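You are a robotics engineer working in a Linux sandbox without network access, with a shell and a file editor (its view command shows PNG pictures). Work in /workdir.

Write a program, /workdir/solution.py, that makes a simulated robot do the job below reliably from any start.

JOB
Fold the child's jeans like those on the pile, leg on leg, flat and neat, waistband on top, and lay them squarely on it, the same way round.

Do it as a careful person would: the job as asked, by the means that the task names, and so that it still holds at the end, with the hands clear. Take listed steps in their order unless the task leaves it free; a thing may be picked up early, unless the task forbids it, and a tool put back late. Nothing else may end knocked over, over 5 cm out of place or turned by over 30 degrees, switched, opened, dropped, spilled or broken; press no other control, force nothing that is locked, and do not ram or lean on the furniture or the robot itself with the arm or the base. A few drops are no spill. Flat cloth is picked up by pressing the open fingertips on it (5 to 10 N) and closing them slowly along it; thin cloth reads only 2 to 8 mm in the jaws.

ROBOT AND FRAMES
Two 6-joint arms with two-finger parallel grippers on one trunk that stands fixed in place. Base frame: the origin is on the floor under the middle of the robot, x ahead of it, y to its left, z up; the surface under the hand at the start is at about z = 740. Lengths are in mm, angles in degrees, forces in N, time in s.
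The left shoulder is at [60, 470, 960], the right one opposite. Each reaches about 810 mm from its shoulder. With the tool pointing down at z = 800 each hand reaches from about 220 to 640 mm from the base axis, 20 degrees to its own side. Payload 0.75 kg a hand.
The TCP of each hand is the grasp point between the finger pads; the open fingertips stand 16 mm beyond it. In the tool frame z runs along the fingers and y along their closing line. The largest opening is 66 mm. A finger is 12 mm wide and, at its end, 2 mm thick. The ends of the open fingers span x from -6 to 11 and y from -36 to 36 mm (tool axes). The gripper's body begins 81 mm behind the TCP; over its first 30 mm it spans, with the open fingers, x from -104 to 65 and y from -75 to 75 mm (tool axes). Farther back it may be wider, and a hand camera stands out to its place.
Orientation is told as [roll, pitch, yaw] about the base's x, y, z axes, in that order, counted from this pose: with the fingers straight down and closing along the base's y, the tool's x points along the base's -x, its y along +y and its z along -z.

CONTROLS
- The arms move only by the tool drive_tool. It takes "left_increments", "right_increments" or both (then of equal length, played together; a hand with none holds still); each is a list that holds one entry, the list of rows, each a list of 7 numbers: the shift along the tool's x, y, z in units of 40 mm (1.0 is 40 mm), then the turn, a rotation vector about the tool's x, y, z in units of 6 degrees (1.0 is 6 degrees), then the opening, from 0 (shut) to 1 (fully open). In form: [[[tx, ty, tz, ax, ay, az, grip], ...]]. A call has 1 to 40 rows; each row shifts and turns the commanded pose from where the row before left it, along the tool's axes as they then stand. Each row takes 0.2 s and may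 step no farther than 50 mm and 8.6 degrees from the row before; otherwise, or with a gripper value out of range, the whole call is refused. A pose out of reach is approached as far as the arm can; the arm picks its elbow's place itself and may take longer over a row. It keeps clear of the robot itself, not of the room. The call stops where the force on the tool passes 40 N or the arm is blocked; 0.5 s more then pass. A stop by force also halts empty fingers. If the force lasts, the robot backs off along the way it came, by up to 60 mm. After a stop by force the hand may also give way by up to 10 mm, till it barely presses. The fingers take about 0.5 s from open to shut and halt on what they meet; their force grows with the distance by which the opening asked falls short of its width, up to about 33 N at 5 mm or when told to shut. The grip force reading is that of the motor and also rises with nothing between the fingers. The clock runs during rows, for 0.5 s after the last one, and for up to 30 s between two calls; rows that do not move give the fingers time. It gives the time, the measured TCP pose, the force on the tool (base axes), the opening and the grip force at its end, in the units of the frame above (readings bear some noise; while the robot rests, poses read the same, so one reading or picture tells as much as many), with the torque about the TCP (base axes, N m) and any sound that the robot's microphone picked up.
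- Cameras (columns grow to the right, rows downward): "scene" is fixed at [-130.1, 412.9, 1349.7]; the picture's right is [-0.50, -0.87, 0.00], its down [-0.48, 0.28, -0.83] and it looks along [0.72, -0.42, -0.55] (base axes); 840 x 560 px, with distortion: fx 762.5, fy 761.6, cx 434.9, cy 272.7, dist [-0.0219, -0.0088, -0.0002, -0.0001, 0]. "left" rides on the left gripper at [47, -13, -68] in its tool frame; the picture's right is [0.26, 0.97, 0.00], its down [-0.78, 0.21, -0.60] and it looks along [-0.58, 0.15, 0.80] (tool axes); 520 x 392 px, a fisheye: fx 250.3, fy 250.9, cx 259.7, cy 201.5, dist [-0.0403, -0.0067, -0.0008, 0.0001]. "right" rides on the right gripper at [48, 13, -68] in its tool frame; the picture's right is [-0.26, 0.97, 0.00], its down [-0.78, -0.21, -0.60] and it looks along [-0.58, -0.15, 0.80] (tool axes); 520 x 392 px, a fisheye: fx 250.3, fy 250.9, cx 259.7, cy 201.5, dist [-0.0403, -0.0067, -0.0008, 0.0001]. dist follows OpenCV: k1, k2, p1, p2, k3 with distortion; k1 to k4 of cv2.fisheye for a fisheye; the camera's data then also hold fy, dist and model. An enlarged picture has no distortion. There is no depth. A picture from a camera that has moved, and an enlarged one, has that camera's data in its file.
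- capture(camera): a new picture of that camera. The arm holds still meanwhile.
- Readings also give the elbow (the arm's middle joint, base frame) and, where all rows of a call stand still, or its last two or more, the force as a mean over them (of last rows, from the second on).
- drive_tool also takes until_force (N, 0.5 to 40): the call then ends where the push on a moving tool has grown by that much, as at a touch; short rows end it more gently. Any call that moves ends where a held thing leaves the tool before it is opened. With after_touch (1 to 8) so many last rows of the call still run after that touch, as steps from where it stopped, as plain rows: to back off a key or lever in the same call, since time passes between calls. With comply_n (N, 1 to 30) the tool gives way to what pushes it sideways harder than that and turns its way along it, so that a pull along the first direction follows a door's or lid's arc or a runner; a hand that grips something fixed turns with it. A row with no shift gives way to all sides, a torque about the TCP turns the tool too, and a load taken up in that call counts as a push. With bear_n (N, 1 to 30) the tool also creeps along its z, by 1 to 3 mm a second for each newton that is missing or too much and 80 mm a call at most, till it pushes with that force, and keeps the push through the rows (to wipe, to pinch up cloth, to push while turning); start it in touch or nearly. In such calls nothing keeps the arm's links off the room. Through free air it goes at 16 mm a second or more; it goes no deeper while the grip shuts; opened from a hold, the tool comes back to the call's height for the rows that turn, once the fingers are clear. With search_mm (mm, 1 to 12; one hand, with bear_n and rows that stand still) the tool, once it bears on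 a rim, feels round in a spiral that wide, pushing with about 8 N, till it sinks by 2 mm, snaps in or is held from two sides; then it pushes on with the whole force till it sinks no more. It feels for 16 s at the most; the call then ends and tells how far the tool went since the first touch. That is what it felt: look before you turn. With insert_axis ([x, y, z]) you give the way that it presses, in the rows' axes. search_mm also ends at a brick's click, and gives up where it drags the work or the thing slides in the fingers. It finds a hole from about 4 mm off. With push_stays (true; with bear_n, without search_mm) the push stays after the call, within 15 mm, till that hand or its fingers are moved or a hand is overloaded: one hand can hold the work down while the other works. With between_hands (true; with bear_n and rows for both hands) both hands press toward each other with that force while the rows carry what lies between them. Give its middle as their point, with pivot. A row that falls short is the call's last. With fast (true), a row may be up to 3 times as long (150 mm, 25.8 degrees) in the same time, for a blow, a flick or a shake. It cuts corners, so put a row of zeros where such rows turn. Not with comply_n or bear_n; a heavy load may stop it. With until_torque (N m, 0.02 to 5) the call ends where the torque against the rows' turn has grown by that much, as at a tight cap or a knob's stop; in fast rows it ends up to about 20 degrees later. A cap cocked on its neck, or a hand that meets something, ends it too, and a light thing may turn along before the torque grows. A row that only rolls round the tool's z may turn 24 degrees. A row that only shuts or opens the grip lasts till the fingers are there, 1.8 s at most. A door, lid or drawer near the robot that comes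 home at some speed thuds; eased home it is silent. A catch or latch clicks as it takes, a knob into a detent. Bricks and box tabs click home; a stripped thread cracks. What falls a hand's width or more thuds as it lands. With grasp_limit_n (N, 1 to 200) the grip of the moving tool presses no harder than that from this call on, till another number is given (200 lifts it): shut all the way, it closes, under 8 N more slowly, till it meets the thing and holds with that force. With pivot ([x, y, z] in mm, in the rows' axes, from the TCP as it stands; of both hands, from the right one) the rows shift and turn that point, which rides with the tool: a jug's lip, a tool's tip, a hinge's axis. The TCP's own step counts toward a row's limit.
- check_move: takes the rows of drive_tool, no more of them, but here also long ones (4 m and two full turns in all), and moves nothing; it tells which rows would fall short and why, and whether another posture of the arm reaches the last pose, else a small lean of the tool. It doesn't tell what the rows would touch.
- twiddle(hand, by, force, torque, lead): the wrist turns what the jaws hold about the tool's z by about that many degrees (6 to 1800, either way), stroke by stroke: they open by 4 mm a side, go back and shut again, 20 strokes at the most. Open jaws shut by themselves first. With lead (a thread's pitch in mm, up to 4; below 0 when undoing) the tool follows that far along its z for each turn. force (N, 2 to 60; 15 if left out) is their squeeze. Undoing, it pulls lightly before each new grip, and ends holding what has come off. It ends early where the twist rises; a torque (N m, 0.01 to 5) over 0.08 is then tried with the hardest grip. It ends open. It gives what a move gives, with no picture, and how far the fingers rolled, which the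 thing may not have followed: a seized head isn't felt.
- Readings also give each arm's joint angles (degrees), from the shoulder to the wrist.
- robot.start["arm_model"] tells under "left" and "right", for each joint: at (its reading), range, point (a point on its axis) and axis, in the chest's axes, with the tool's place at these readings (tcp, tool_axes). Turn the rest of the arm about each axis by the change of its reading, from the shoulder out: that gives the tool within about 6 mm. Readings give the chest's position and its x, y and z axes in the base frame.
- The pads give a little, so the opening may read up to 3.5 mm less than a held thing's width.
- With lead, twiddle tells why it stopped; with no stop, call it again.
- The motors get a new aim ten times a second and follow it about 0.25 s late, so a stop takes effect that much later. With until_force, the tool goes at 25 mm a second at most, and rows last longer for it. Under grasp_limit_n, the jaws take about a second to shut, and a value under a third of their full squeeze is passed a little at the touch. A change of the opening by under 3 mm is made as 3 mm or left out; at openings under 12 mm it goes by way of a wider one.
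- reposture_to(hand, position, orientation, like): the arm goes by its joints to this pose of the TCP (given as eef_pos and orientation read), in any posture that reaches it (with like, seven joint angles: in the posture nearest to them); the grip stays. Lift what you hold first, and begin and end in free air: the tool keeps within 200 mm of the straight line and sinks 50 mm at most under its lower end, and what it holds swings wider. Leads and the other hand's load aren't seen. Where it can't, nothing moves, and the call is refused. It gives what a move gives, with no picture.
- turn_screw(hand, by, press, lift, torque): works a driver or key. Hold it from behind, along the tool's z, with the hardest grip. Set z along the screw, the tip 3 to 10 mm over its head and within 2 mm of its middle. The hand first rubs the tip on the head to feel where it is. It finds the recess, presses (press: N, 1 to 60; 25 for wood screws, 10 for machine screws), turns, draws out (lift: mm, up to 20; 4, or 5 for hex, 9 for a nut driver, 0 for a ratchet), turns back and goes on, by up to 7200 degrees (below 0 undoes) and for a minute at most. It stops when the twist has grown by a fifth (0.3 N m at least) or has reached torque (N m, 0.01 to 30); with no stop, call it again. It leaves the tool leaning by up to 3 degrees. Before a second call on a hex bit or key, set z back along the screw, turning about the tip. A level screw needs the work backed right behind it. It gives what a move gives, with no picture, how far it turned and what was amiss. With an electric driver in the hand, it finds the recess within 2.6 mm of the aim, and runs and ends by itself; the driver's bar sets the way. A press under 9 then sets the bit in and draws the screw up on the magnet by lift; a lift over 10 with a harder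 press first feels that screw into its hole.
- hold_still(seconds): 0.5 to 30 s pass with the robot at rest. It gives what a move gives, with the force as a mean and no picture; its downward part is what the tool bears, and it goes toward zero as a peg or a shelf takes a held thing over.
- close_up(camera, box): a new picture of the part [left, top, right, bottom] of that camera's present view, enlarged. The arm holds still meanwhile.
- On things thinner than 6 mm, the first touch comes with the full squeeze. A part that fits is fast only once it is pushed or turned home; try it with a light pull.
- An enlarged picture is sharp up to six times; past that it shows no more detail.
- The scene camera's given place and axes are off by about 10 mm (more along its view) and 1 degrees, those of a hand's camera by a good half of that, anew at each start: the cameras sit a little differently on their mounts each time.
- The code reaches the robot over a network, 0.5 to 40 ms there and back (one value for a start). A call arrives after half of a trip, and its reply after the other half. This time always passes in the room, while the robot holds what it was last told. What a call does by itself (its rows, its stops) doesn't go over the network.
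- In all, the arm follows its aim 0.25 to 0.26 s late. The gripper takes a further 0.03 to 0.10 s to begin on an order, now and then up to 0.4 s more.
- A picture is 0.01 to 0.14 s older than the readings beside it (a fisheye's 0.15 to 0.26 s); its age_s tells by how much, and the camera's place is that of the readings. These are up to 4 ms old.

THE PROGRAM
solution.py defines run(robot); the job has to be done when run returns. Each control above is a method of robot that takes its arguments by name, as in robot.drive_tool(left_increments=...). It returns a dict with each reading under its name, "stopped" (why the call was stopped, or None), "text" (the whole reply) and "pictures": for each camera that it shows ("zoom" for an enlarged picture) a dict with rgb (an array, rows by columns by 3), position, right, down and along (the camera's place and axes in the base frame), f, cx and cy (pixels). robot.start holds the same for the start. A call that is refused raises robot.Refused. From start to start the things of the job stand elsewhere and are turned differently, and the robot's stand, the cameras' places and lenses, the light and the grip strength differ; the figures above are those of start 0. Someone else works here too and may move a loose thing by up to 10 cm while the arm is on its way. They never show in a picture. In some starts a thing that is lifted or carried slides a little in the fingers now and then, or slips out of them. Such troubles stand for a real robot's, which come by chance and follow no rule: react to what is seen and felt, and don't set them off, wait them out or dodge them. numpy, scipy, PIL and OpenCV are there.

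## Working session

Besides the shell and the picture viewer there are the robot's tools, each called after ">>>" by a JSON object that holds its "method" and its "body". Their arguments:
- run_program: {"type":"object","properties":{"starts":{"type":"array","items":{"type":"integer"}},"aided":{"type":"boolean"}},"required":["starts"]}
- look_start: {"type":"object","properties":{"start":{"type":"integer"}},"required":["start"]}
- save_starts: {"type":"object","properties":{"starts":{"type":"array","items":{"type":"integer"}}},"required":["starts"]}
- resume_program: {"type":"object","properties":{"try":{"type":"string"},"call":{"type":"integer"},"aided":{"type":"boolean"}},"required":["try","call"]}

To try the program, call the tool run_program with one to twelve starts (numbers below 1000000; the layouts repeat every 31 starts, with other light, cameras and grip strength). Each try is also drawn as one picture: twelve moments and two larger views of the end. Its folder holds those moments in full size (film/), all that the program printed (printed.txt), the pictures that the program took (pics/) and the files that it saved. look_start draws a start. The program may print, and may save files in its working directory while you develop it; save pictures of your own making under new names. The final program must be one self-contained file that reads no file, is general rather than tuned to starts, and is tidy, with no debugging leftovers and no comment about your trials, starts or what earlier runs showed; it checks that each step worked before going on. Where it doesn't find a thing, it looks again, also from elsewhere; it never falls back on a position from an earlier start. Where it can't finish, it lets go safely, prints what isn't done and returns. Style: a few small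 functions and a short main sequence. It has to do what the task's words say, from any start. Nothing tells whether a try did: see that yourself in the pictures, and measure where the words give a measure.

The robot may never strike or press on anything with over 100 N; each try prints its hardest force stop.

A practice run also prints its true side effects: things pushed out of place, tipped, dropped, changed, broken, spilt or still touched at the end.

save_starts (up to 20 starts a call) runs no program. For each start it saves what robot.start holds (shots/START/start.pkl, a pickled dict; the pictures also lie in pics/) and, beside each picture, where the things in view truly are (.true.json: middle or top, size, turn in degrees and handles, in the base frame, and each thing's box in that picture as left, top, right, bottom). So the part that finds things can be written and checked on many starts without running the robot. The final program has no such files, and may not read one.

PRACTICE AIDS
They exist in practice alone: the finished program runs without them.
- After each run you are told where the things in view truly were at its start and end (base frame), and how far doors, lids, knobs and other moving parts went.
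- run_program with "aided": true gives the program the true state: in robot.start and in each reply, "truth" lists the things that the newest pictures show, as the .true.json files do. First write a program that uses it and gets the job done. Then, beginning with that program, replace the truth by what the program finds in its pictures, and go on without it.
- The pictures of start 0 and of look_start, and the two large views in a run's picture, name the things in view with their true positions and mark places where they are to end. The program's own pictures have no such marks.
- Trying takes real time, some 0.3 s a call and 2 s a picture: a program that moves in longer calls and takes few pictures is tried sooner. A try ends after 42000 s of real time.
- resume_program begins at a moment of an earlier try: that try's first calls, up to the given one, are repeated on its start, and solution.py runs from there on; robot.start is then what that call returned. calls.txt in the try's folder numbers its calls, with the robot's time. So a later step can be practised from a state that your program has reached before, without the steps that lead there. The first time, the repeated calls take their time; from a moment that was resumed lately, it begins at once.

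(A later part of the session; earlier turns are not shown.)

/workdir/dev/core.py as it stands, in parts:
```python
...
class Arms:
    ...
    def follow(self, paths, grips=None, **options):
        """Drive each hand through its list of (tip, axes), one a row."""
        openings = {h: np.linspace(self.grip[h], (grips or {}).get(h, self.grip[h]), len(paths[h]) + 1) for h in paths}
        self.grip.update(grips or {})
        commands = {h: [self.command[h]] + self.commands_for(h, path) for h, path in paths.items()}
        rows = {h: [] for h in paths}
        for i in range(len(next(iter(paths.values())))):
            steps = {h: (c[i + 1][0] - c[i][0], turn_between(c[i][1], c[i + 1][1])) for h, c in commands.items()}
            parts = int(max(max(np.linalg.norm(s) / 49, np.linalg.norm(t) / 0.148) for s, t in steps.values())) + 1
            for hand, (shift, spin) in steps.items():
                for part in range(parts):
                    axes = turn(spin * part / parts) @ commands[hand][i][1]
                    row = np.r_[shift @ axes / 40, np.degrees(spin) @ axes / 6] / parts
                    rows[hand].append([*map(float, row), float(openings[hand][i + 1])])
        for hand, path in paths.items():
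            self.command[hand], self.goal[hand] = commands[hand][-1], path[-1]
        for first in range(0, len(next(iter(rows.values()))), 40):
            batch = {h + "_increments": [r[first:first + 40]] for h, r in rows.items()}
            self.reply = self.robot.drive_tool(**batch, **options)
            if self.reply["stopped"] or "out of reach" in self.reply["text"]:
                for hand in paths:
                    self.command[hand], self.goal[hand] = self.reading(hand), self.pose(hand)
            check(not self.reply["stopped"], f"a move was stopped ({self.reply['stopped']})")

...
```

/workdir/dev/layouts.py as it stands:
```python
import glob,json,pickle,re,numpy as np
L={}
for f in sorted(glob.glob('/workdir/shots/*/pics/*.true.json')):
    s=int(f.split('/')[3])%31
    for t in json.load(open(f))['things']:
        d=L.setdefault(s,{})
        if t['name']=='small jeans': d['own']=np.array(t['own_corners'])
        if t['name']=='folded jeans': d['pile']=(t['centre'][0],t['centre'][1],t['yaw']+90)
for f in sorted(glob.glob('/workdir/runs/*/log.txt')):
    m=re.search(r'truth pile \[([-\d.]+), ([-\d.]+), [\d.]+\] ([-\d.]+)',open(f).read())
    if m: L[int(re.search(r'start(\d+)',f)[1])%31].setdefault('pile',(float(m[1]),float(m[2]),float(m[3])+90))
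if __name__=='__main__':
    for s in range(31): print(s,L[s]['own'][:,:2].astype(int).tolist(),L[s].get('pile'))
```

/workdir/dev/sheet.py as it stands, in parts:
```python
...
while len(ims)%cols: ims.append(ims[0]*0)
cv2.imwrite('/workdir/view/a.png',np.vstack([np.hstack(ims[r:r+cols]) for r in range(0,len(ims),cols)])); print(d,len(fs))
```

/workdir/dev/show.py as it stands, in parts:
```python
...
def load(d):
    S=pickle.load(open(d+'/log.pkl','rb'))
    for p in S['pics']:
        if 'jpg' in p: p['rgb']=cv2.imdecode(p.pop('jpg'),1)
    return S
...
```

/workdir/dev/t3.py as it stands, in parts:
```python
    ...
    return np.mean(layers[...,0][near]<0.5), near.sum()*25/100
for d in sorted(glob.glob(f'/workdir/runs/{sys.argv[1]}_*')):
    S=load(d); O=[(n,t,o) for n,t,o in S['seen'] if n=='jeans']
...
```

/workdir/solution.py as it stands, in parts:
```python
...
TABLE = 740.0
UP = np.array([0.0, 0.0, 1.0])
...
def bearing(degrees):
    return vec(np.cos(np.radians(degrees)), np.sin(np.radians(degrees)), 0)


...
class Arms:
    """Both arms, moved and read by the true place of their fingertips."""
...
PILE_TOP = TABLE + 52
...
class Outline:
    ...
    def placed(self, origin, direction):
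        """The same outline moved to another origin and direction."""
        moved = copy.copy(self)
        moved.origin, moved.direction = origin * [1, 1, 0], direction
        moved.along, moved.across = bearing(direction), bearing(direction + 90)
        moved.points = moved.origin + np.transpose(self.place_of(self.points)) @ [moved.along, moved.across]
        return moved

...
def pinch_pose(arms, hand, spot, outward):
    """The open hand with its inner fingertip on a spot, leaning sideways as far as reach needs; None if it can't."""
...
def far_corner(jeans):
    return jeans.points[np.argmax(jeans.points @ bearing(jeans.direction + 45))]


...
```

```bash
cd /workdir; ls runs/024_start1002; cat runs/024_start1002/calls.txt | tr '\n' ';' | sed 's/drive_tool/d/g; s/capture/c/g' | cut -c1-3000; cd dev; cat > j2.py <<'P'
# j2.py : lines "start  mid hem hem waist waist neck  pile x y yaw" (x y pairs)
import sys,numpy as np
REF=np.array([(8,-4),(-24,-85),(-26,-79),(116,-18),(102,-31),(110,83)])
for l in sys.stdin:
    n=[float(x) for x in l.split()]
    if not n: continue
    P=np.array(n[1:13]).reshape(6,2)-n[13:15]; a=np.radians(n[15]+90); Q=P@[[np.cos(a),-np.sin(a)],[np.sin(a),np.cos(a)]]
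    print(int(n[0]),Q.round().astype(int).tolist(),'worst',round(np.abs(Q-REF).max()))
P
python3 j2.py <<'P'
1000 354 -314 339 -398 335 -403 463 -299 451 -319 432 -205 351 -308 -78
1001 402 -366 347 -434 347 -424 499 -412 478 -429 526 -324 400 -358 -110
1002 503 -346 460 -427 455 -419 616 -378 598 -386 625 -274 502 -327 -96
1003 477 -396 436 -484 428 -471 590 -416 576 -425 589 -310 465 -392 -92
1004 491 -407 491 -499 489 -493 598 -368 587 -396 551 -287 478 -403 -68
1005 589 -382 574 -477 566 -461 704 -376 694 -386 683 -271 577 -377 -84
1006 495 -414 430 -481 428 -467 597 -469 580 -472 631 -376 496 -405 -118
1007 552 -358 525 -448 516 -430 664 -371 654 -392 662 -274 544 -358 -91
1008 481 -341 446 -415 436 -420 589 -372 575 -374 593 -261 479 -337 -91
1009 540 -414 489 -482 485 -481 645 -451 626 -457 659 -347 538 -404 -105
1010 514 -406 521 -500 514 -497 611 -356 608 -384 559 -281 500 -401 -62
1011 452 -384 435 -469 427 -464 559 -395 544 -404 545 -288 444 -378 -82
P
cat > ends.py <<'P'
# ends.py RUN : last right-hand picture and last left-hand picture of each try
import sys,glob,cv2,numpy as np
ims=[]
for d in sorted(glob.glob(f'/workdir/runs/{sys.argv[1]}_*'),key=lambda d:int(d.split('start')[-1])):
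    im=cv2.imread(sorted(glob.glob(d+'/pics/*_right.png'))[-1])[20:290,110:410]; im=np.clip(im*(175/np.percentile(im,90)),0,255).astype(np.uint8)
    im=cv2.resize(im[::-1,::-1],None,fx=1.35,fy=1.35,interpolation=cv2.INTER_CUBIC); cv2.putText(im,d.split('start')[-1],(5,20),0,.7,(0,255,255),2); ims.append(im)
while len(ims)%4: ims.append(ims[0]*0)
cv2.imwrite('/workdir/view/a.png',np.vstack([np.hstack(ims[i:i+4]) for i in range(0,len(ims),4)]))
P
python3 ends.py 024
```

```text
calls.txt
film
film.png
pics
printed.txt
solution.py
1 0.1 s c;2 0.1 s c;3 2.7 s d;4 2.8 s c;5 2.8 s c;6 5.0 s d;7 5.0 s c;8 5.1 s c;9 7.5 s d;10 7.5 s c;11 7.6 s c;12 9.6 s d;13 9.6 s c;14 9.7 s c;15 14.5 s d;16 14.5 s c;17 14.6 s c;18 17.2 s d;19 17.3 s c;20 17.3 s c;21 22.5 s d;22 22.5 s c;23 24.5 s d;24 24.5 s c;25 28.5 s d;26 28.5 s c;27 28.6 s c;28 29.5 s d;29 30.5 s d;30 31.2 s d;31 32.0 s d;32 34.8 s d;33 40.4 s d;34 41.1 s d;35 42.3 s d;36 43.6 s d;37 47.5 s d;38 47.5 s c;39 47.5 s c;40 49.6 s d;41 49.6 s c;42 49.7 s c;43 52.9 s d;44 52.9 s c;45 53.7 s d;46 54.7 s d;47 55.4 s d;48 56.2 s d;49 57.9 s d;50 59.1 s d;51 62.6 s d;52 64.4 s d;53 64.4 s c;54 66.4 s d;55 66.5 s c;56 70.6 s d;57 70.6 s c;58 71.6 s d;59 72.5 s d;60 73.3 s d;61 74.0 s d;62 75.8 s d;63 76.9 s d;64 80.1 s d;65 82.7 s d;66 83.5 s d;67 85.5 s d;68 86.9 s d;69 88.6 s d;70 90.6 s d;71 90.6 s c;72 92.6 s d;73 92.6 s c;74 94.9 s d;75 99.1 s d;76 99.9 s d;77 101.0 s d;78 102.4 s d;79 103.9 s d;80 104.0 s c;81 106.0 s d;82 106.0 s c;83 109.3 s d;84 109.3 s c;85 111.9 s d;86 114.5 s d;87 114.5 s c;88 116.5 s d;89 116.5 s c;90 120.8 s d;91 120.8 s c;92 121.6 s d;93 122.9 s d;94 125.0 s reposture_to;95 127.3 s reposture_to;96 127.4 s c;97 127.4 s c;98 129.8 s d;99 129.9 s c;100 129.9 s c;101 132.1 s d;102 132.2 s c;103 132.2 s c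;104 134.6 s d;105 134.7 s c;106 134.7 s c;107 136.7 s d;108 136.8 s c;109 136.8 s c;110 141.6 s d;111 141.7 s c;112 141.7 s c;113 144.3 s d;114 144.3 s c;115 144.4 s c;116 150.6 s d;117 150.6 s c;118 152.6 s d;119 152.6 s c;120 156.6 s d;121 159.2 s d;122 159.2 s c;123 161.2 s d;124 161.2 s c;125 164.6 s d;126 164.6 s c;127 166.6 s d;128 166.6 s c;129 169.5 s d;130 169.6 s c;131 172.2 s d;132 174.8 s d;133 174.8 s c;134 176.8 s d;135 176.8 s c;136 181.0 s d;137 181.1 s c;138 182.0 s d;139 183.0 s d;140 183.7 s d;141 184.5 s d;142 185.2 s d;143 186.0 s d;144 188.3 s d;145 190.0 s d;146 195.0 s d;147 195.9 s d;148 196.0 s c;149 197.4 s d;150 198.5 s d;151 201.9 s d;152 202.7 s d;153 203.8 s d;154 206.2 s d;155 207.1 s d;156 210.3 s d;157 210.3 s c;158 212.3 s d;159 212.3 s c;
1000 [[2, -6], [-30, -86], [-35, -90], [111, -14], [96, -32], [101, 84]] worst 11
1001 [[5, -7], [-24, -90], [-27, -80], [111, -17], [98, -40], [107, 75]] worst 9
1002 [[3, -19], [-31, -104], [-37, -96], [119, -39], [102, -49], [117, 66]] worst 21
1003 [[12, -4], [-26, -93], [-34, -80], [126, -20], [112, -29], [121, 86]] worst 11
1004 [[11, -9], [-24, -94], [-24, -88], [124, -13], [104, -34], [111, 80]] worst 9
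1005 [[11, -6], [-13, -99], [-20, -82], [126, -12], [115, -21], [116, 94]] worst 14
1006 [[3, -8], [-23, -98], [-31, -87], [119, -9], [106, -20], [106, 89]] worst 13
1007 [[8, 0], [-17, -90], [-27, -72], [120, -11], [111, -32], [117, 86]] worst 9
1008 [[2, -4], [-32, -79], [-42, -84], [111, -33], [97, -35], [113, 78]] worst 16
1009 [[5, -9], [-27, -88], [-31, -88], [116, -18], [99, -28], [102, 86]] worst 9
1010 [[10, -11], [-28, -97], [-33, -91], [119, -12], [103, -36], [108, 78]] worst 12
1011 [[7, -7], [-22, -89], [-29, -83], [112, -33], [95, -40], [113, 75]] worst 15
```

View /workdir/view/a.png

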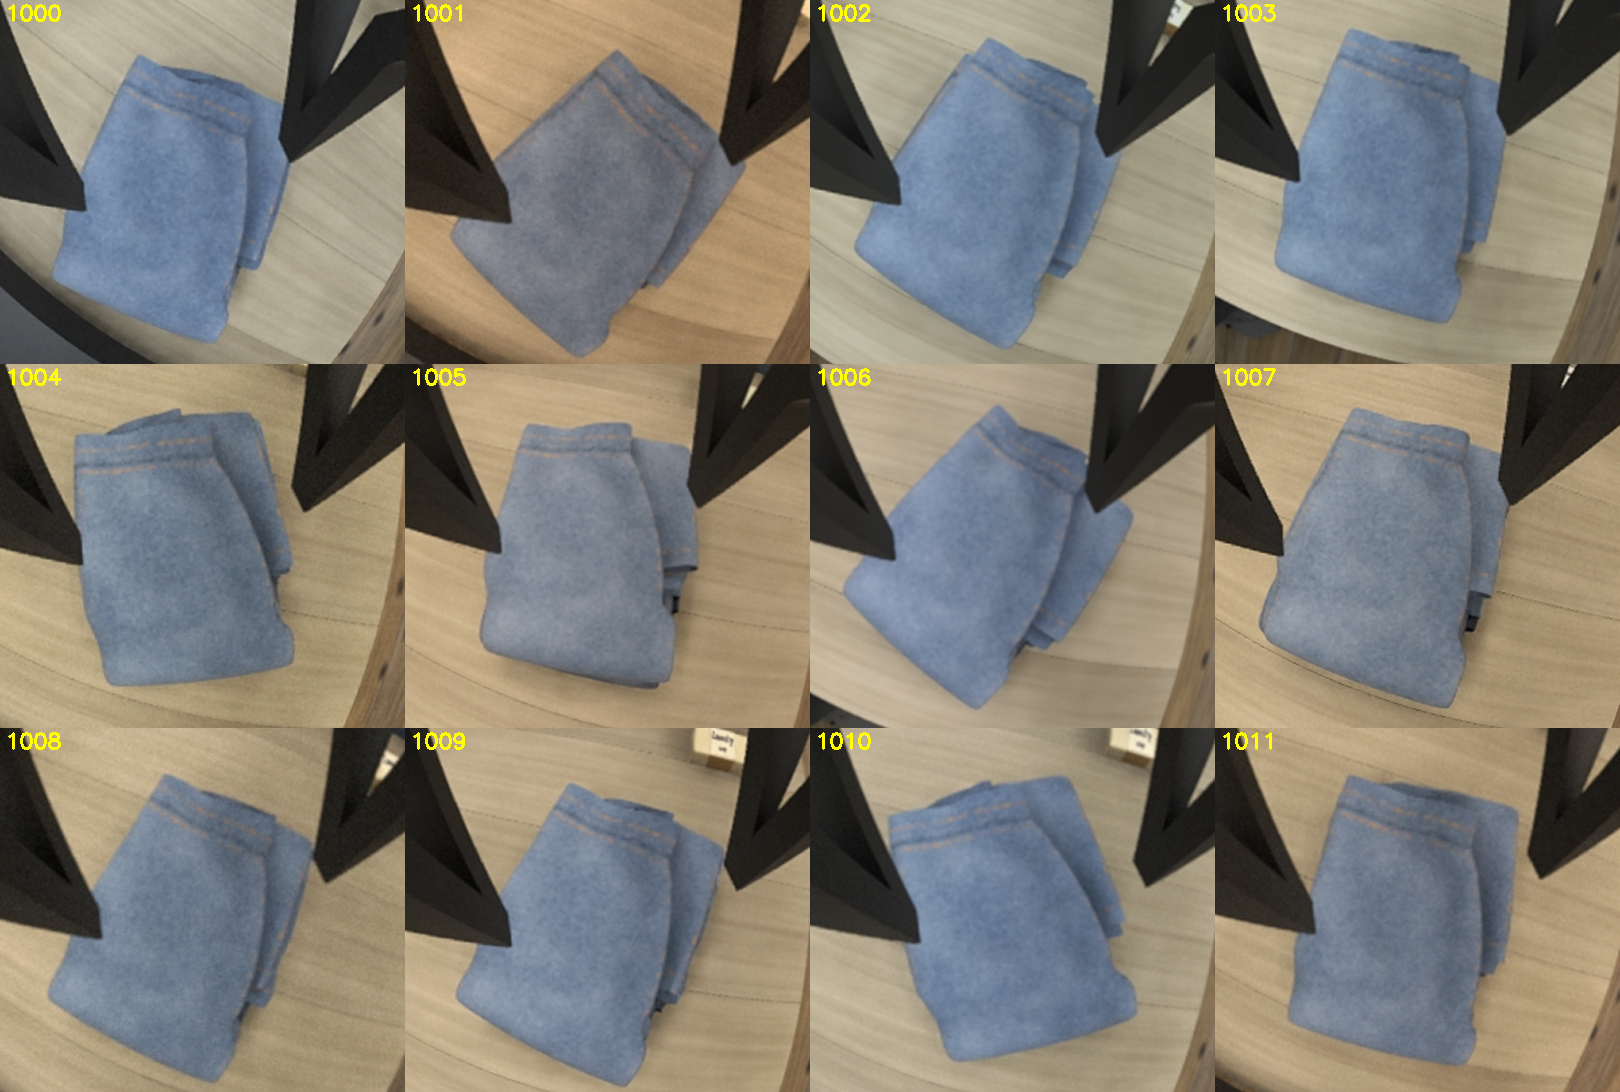

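```bash
cd /workdir; ls runs/024_start1002/pics | grep png | tr '\n' ' '; echo; ls runs/024_start1007/pics | grep png | tr '\n' ' '; cat runs/024_start1002/pics/0{91,92,93,94}_right.json 2>/dev/null | head -40
```

```text
000_left.png 000_right.png 000_scene.png 001_left.png 002_right.png 004_left.png 005_right.png 007_left.png 009_right.png 011_left.png 012_right.png 014_left.png 015_right.png 018_left.png 019_right.png 021_left.png 022_right.png 025_right.png 027_right.png 030_left.png 031_right.png 045_left.png 046_right.png 048_left.png 049_right.png 052_left.png 063_right.png 065_right.png 068_right.png 085_right.png 087_right.png 096_right.png 098_right.png 101_left.png 104_right.png 107_right.png 109_right.png 115_left.png 116_right.png 119_left.png 120_right.png 122_left.png 123_right.png 125_left.png 126_right.png 129_left.png 130_right.png 132_left.png 133_right.png 136_left.png 137_right.png 139_right.png 142_right.png 145_right.png 148_right.png 150_right.png 152_right.png 154_left.png 158_right.png 160_right.png 162_right.png 175_left.png 185_right.png 187_right.png 
000_left.png 000_right.png 000_scene.png 001_left.png 002_right.png 004_left.png 005_right.png 007_left.png 008_right.png 011_left.png 012_right.png 014_left.png 015_right.png 018_left.png 019_right.png 021_left.png 022_right.png 025_right.png 027_right.png 030_left.png 031_right.png 046_left.png 047_right.png 049_left.png 050_right.png 053_left.png 064_right.png 066_right.png 069_right.png 086_right.png 088_right.png 096_right.png 099_right.png 101_left.png 105_right.png 107_right.png 110_right.png 120_left.png 131_right.png 133_right.png 
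```

```bash
cd /workdir; python3 - <<'P'
import cv2,numpy as np
F=['1002/pics/104_right','1002/pics/107_right','1002/pics/109_right','1002/pics/162_right','1007/pics/027_right','1007/pics/031_right','1007/pics/050_right','1007/pics/110_right']
ims=[]
for f in F:
    im=cv2.imread('runs/024_start'+f+'.png'); im=np.clip(im*(175/np.percentile(im,90)),0,255).astype(np.uint8); cv2.putText(im,f,(5,20),0,.6,(0,255,255),2); ims.append(im)
cv2.imwrite('view/a.png',np.vstack([np.hstack(ims[:4]),np.hstack(ims[4:])]))
P
sed -n '/== pinch1/,/== strip/p' runs/023_start15/log.txt | grep -E " r goal|truth pile|held"; sed -n '/== pinch1/,/== strip/p' runs/021_start15/log.txt | grep -E " r goal|truth pile|held"; grep -n "truth pile" runs/02[13]_start15/log.txt
```

```text
#25 t=29.7 r goal=[718, -236, 772] off=[-2, 3, 0] ang=1 F=[-10, -2, 2] w=65.9
#28 t=30.8 r goal=[719, -238, 757] off=[-2, 5, 0] ang=1 F=[-11, -3, 3] w=65.9
#29 t=31.5 r goal=[720, -240, 746] off=[-2, 8, 7] ang=1 F=[-11, -3, 7] w=65.9
      truth pile [557.0, -367.0, 776.0] -100.0
#30 t=32.2 r goal=[720, -240, 739] off=[0, 9, 12] ang=1 F=[-11, -2, 11] w=65.9
      truth pile [557.0, -367.0, 779.0] -100.0
#31 t=35.0 r goal=[691, -205, 739] off=[10, -2, 8] ang=2 F=[11, 1, 7] w=2.6
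  > left held 85.0 132.2 slant 48 lean 41.0
  > right held 618.7 170.5 slant -45 lean 37.0
#34 t=40.8 r goal=[354, -173, 760] off=[-1, 3, -8] ang=1 F=[5, 4, -3] w=2.6
#35 t=41.5 r goal=[355, -176, 768] off=[-2, 4, -8] ang=1 F=[6, 6, -4] w=2.6
#38 t=42.8 r goal=[355, -176, 768] off=[-3, 3, -8] ang=1 F=[5, 3, -3] w=65.6
#39 t=44.1 r goal=[355, -176, 858] off=[-4, -1, -13] ang=2 F=[1, 0, -4] w=65.6
#25 t=27.6 r goal=[718, -236, 772] off=[-2, 2, 0] ang=1 F=[-10, -2, 2] w=65.9
#28 t=28.7 r goal=[718, -237, 756] off=[-3, 4, -1] ang=1 F=[-10, -3, 2] w=65.9
#29 t=29.4 r goal=[719, -238, 746] off=[-1, 8, 7] ang=1 F=[-10, -2, 8] w=65.9
      truth pile [557.0, -367.0, 776.0] -100.0
#30 t=30.2 r goal=[719, -238, 739] off=[1, 8, 12] ang=1 F=[-10, -2, 10] w=65.9
      truth pile [557.0, -367.0, 779.0] -100.0
#32 t=33.7 r goal=[691, -204, 739] off=[9, -2, 8] ang=2 F=[10, 0, 7] w=2.6
  > left held 85.2 133.8 slant 48 lean 41.0
  > right held 617.4 171.1 slant -45 lean 37.0
#35 t=39.4 r goal=[354, -172, 760] off=[2, 3, 0] ang=1 F=[4, 3, -1] w=2.6
#36 t=40.2 r goal=[352, -175, 760] off=[-1, 3, -5] ang=1 F=[4, 5, -3] w=2.9
#39 t=41.5 r goal=[352, -175, 760] off=[-2, 2, -5] ang=1 F=[5, 2, -3] w=65.6
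#40 t=42.8 r goal=[352, -175, 850] off=[-5, 0, -12] ang=2 F=[0, 1, -4] w=65.6
runs/021_start15/log.txt:4:      truth pile [557.0, -367.0, 779.0] -100.0
runs/021_start15/log.txt:34:      truth pile [557.0, -367.0, 776.0] -100.0
runs/021_start15/log.txt:39:      truth pile [557.0, -367.0, 779.0] -100.0
runs/023_start15/log.txt:4:      truth pile [557.0, -367.0, 779.0] -100.0
runs/023_start15/log.txt:35:      truth pile [557.0, -367.0, 776.0] -100.0
runs/023_start15/log.txt:39:      truth pile [557.0, -367.0, 779.0] -100.0
```

View /workdir/view/a.png

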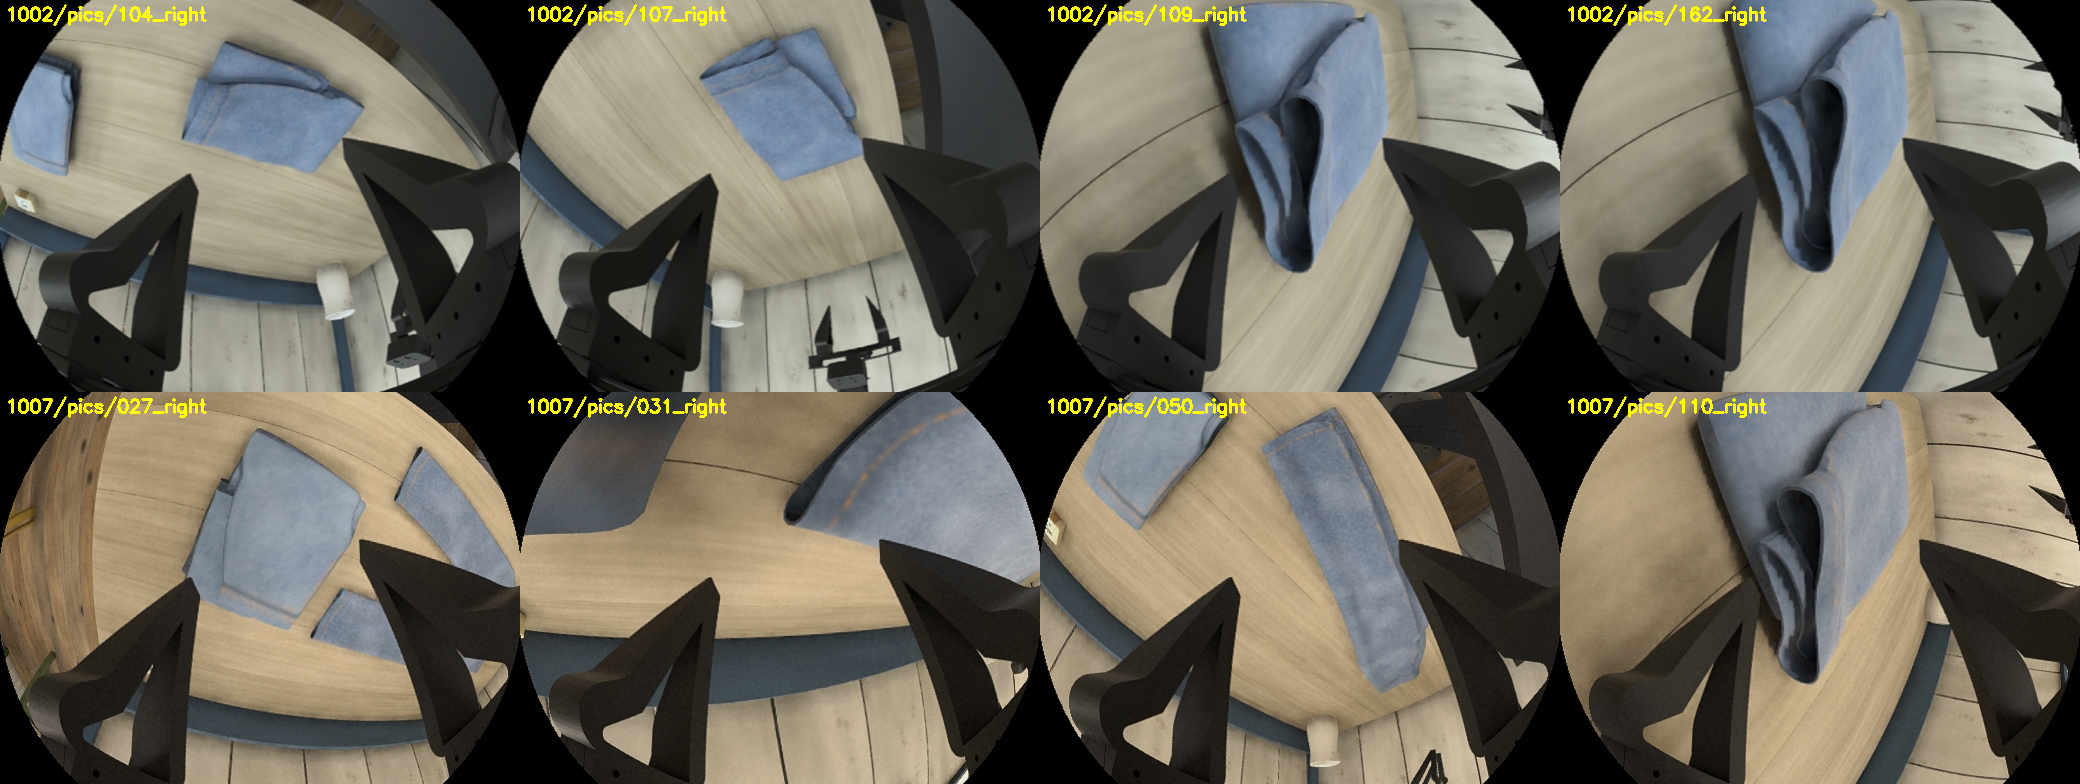

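```bash
cd /workdir/dev; python3 - <<'P'
import glob,json,pickle
from layouts import L
Q={}
for f in glob.glob('/workdir/shots/*/pics/*.true.json'):
    for t in json.load(open(f))['things']:
        if t['name']=='pitcher': Q[int(f.split('/')[3])%31]=t['centre'][:2],t.get('size')
for d in glob.glob('/workdir/runs/02[123]_*'):
    S=pickle.load(open(d+'/log.pkl','rb')); t=S['pics'][-1]['truth'].get('pitcher')
    if t: Q[int(d.split('start')[-1])%31]=t['centre'][:2],t.get('size')
for s in sorted(Q): print(s,Q[s],L[s]['own'][2][:2])
P
cat > clear2.py <<'P'
import sys; sys.path.insert(0,'/workdir')
from solution import *
import pickle,glob,copy
class R: pass
BULK=np.array([[0,-57,-52],[0,57,-52],[60,13,-90]])
for d in sorted(glob.glob('/workdir/runs/02[0123]_*'),key=lambda d:int(d.split('start')[-1])):
    s=int(d.split('start')[-1]); S=pickle.load(open(d+'/log.pkl','rb')); r=R(); r.start=pickle.load(open(f'/workdir/shots/{s}/start.pkl','rb')); a=Arms(r)
    def mk(n):
        o=object.__new__(Outline); o.__dict__.update([x for m,t,x in S['seen'] if m==n][0]); return o
    try: jeans,pile=mk('jeans'),mk('pile')
    except IndexError: continue
    out=[]
    for dist in (0,20,40,60):
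        J=jeans.placed(jeans.origin-dist*jeans.along,jeans.direction); across=J.direction+90
        spot=far_corner(J)-29*bearing(across-45)+TABLE*UP
        sl=next((x for x in range(-45,-75,-5) if pinch_pose(a,'right',spot+32*UP,across+x)),None)
        if sl is None: out.append(None); continue
        tip,axes=pinch_pose(a,'right',spot+32*UP,across+sl); P=tip-32*UP+BULK@axes.T
        g=[round(np.hypot(np.linalg.norm(pile.points[:,:2]-p[:2],axis=1).min(),max(p[2]-PILE_TOP,0))) for p in P]
        out.append((sl,round(np.degrees(np.arccos(-axes[2,2]))),min(g[:2]),g[2]))
    print(d[-11:],out)
P
python3 clear2.py
```

```text
0 ([753.0, 510.0], [151.0, 105.0, 170.0]) [568. 435.]
1 ([853.0, 510.0], [151.0, 105.0, 170.0]) [613. 426.]
2 ([753.0, 560.0], [151.0, 105.0, 170.0]) [551. 459.]
3 ([753.0, 560.0], [151.0, 105.0, 170.0]) [516. 490.]
4 ([753.0, 560.0], [151.0, 105.0, 170.0]) [603. 480.]
5 ([753.0, 510.0], [151.0, 105.0, 170.0]) [548. 441.]
6 ([703.0, 510.0], [151.0, 105.0, 170.0]) [497. 437.]
7 ([753.0, 510.0], [151.0, 105.0, 170.0]) [484. 437.]
8 ([703.0, 560.0], [151.0, 105.0, 170.0]) [487. 516.]
9 ([753.0, 510.0], [151.0, 105.0, 170.0]) [532. 404.]
10 ([803.0, 560.0], [151.0, 105.0, 170.0]) [559. 466.]
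11 ([853.0, 510.0], [151.0, 105.0, 170.0]) [665. 391.]
13 ([853.0, 510.0], [151.0, 105.0, 170.0]) [616. 448.]
14 ([853.0, 510.0], [151.0, 105.0, 170.0]) [609. 462.]
15 ([853.0, 510.0], [151.0, 105.0, 170.0]) [718. 402.]
16 ([753.0, 510.0], [151.0, 105.0, 170.0]) [480. 441.]
17 ([803.0, 510.0], [151.0, 105.0, 170.0]) [580. 435.]
18 ([753.0, 510.0], [151.0, 105.0, 170.0]) [580. 407.]
19 ([753.0, 510.0], [151.0, 105.0, 170.0]) [573. 409.]
21 ([703.0, 560.0], [151.0, 105.0, 170.0]) [526. 507.]
22 ([753.0, 510.0], [151.0, 105.0, 170.0]) [519. 438.]
23 ([703.0, 510.0], [151.0, 105.0, 170.0]) [489. 442.]
24 ([803.0, 510.0], [151.0, 105.0, 170.0]) [620. 436.]
25 ([753.0, 510.0], [151.0, 105.0, 170.0]) [476. 408.]
26 ([703.0, 510.0], [151.0, 105.0, 170.0]) [498. 390.]
27 ([753.0, 510.0], [151.0, 105.0, 170.0]) [564. 451.]
28 ([753.0, 510.0], [151.0, 105.0, 170.0]) [499. 421.]
29 ([803.0, 510.0], [151.0, 105.0, 170.0]) [561. 432.]
30 ([753.0, 510.0], [151.0, 105.0, 170.0]) [559. 400.]
/020_start0 [(-45, 21, 142, 70), (-45, 23, 158, 81), (-45, 26, 170, 93), (-45, 28, 179, 108)]
/022_start1 [(-45, 20, 44, 13), (-45, 23, 60, 23), (-45, 25, 76, 39), (-45, 28, 92, 56)]
/021_start1 [(-45, 20, 44, 13), (-45, 23, 60, 21), (-45, 25, 76, 38), (-45, 28, 91, 55)]
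/023_start2 [(-45, 15, 21, 19), (-45, 18, 28, 15), (-45, 21, 41, 11), (-45, 24, 57, 23)]
/022_start2 [(-45, 15, 21, 19), (-45, 18, 28, 15), (-45, 21, 40, 11), (-45, 24, 56, 21)]
/022_start3 [(-45, 42, 164, 120), (-50, 41, 178, 118), (-55, 40, 194, 122), (-60, 41, 204, 131)]
/021_start3 [(-50, 40, 171, 118), (-50, 42, 181, 122), (-55, 41, 197, 125), (-60, 42, 208, 135)]
/022_start4 [(-45, 11, 100, 48), (-45, 14, 113, 52), (-45, 17, 126, 59), (-45, 21, 140, 65)]
/022_start5 [(-45, 5, 101, 76), (-45, 7, 118, 90), (-45, 10, 134, 102), (-45, 13, 150, 115)]
/022_start6 [(-45, 0, 93, 53), (-45, 2, 108, 56), (-45, 5, 124, 61), (-45, 8, 136, 70)]
/022_start7 [(-45, 24, 169, 119), (-45, 26, 177, 127), (-45, 27, 187, 134), (-45, 29, 198, 139)]
/021_start7 [(-45, 25, 169, 119), (-45, 26, 178, 127), (-45, 28, 188, 134), (-45, 29, 200, 140)]
/020_start8 [(-45, 25, 178, 135), (-45, 27, 187, 137), (-45, 30, 197, 140), (-45, 32, 208, 146)]
/021_start9 [(-45, 10, 120, 57), (-45, 12, 136, 66), (-45, 14, 149, 78), (-45, 16, 157, 92)]
/022_start9 [(-45, 10, 120, 57), (-45, 12, 136, 66), (-45, 14, 149, 78), (-45, 16, 157, 92)]
022_start10 [(-45, 31, 95, 12), (-45, 34, 104, 30), (-45, 36, 111, 49), (-45, 38, 120, 67)]
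021_start11 [(-45, 22, 105, 39), (-45, 25, 120, 45), (-45, 27, 137, 57), (-45, 30, 147, 71)]
020_start12 [(-45, 0, 56, 70), (-45, 0, 72, 87), (-45, 1, 88, 102), (-45, 4, 103, 116)]
022_start13 [(-45, 37, 62, 27), (-45, 39, 72, 46), (-45, 42, 83, 65), (-50, 42, 93, 92)]
021_start13 [(-45, 36, 59, 28), (-45, 38, 69, 47), (-45, 41, 81, 65), (-50, 41, 90, 92)]
021_start14 [(-60, 41, 163, 133), (-65, 41, 173, 152), None, None]
021_start15 [(-45, 37, 54, 0), (-45, 39, 58, 18), (-45, 42, 66, 36), (-55, 41, 66, 69)]
023_start15 [(-45, 37, 54, 0), (-45, 39, 58, 19), (-45, 42, 66, 38), (-55, 41, 66, 69)]
022_start16 [(-45, 29, 85, 11), (-45, 30, 103, 21), (-45, 32, 115, 38), (-45, 33, 122, 57)]
023_start17 [(-45, 16, 85, 63), (-45, 18, 103, 79), (-45, 21, 120, 95), (-45, 23, 138, 111)]
023_start18 [(-45, 0, 32, 46), (-45, 0, 44, 57), (-45, 0, 57, 70), (-45, 0, 71, 84)]
023_start19 [(-45, 6, 92, 44), (-45, 8, 108, 47), (-45, 11, 124, 54), (-45, 13, 133, 66)]
020_start20 [(-55, 42, 150, 83), (-60, 42, 167, 89), (-70, 42, 158, 106), None]
021_start21 [(-45, 16, 181, 112), (-45, 19, 195, 121), (-45, 22, 208, 133), (-45, 25, 216, 146)]
023_start22 [(-45, 18, 93, 59), (-45, 20, 109, 75), (-45, 22, 125, 90), (-45, 24, 142, 107)]
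023_start23 [(-45, 2, 175, 122), (-45, 5, 188, 128), (-45, 7, 203, 138), (-45, 10, 217, 147)]
023_start24 [(-45, 4, 14, 38), (-45, 7, 24, 46), (-45, 10, 38, 58), (-45, 13, 55, 73)]
023_start25 [(-45, 0, 62, 52), (-45, 1, 75, 66), (-45, 3, 89, 80), (-45, 5, 105, 94)]
021_start26 [(-45, 0, 58, 50), (-45, 0, 72, 44), (-45, 0, 88, 46), (-45, 0, 104, 55)]
022_start26 [(-45, 0, 53, 48), (-45, 0, 67, 45), (-45, 0, 83, 44), (-45, 0, 98, 52)]
021_start27 [(-45, 0, 148, 95), (-45, 1, 158, 110), (-45, 4, 167, 123), (-45, 7, 178, 137)]
023_start28 [(-45, 0, 57, 38), (-45, 0, 76, 40), (-45, 2, 83, 41), (-45, 4, 90, 48)]
023_start29 [(-45, 31, 198, 137), (-45, 33, 211, 145), (-45, 35, 224, 154), (-45, 37, 238, 166)]
023_start30 [(-45, 1, 56, 40), (-45, 3, 72, 40), (-45, 6, 88, 35), (-45, 8, 106, 40)]
```

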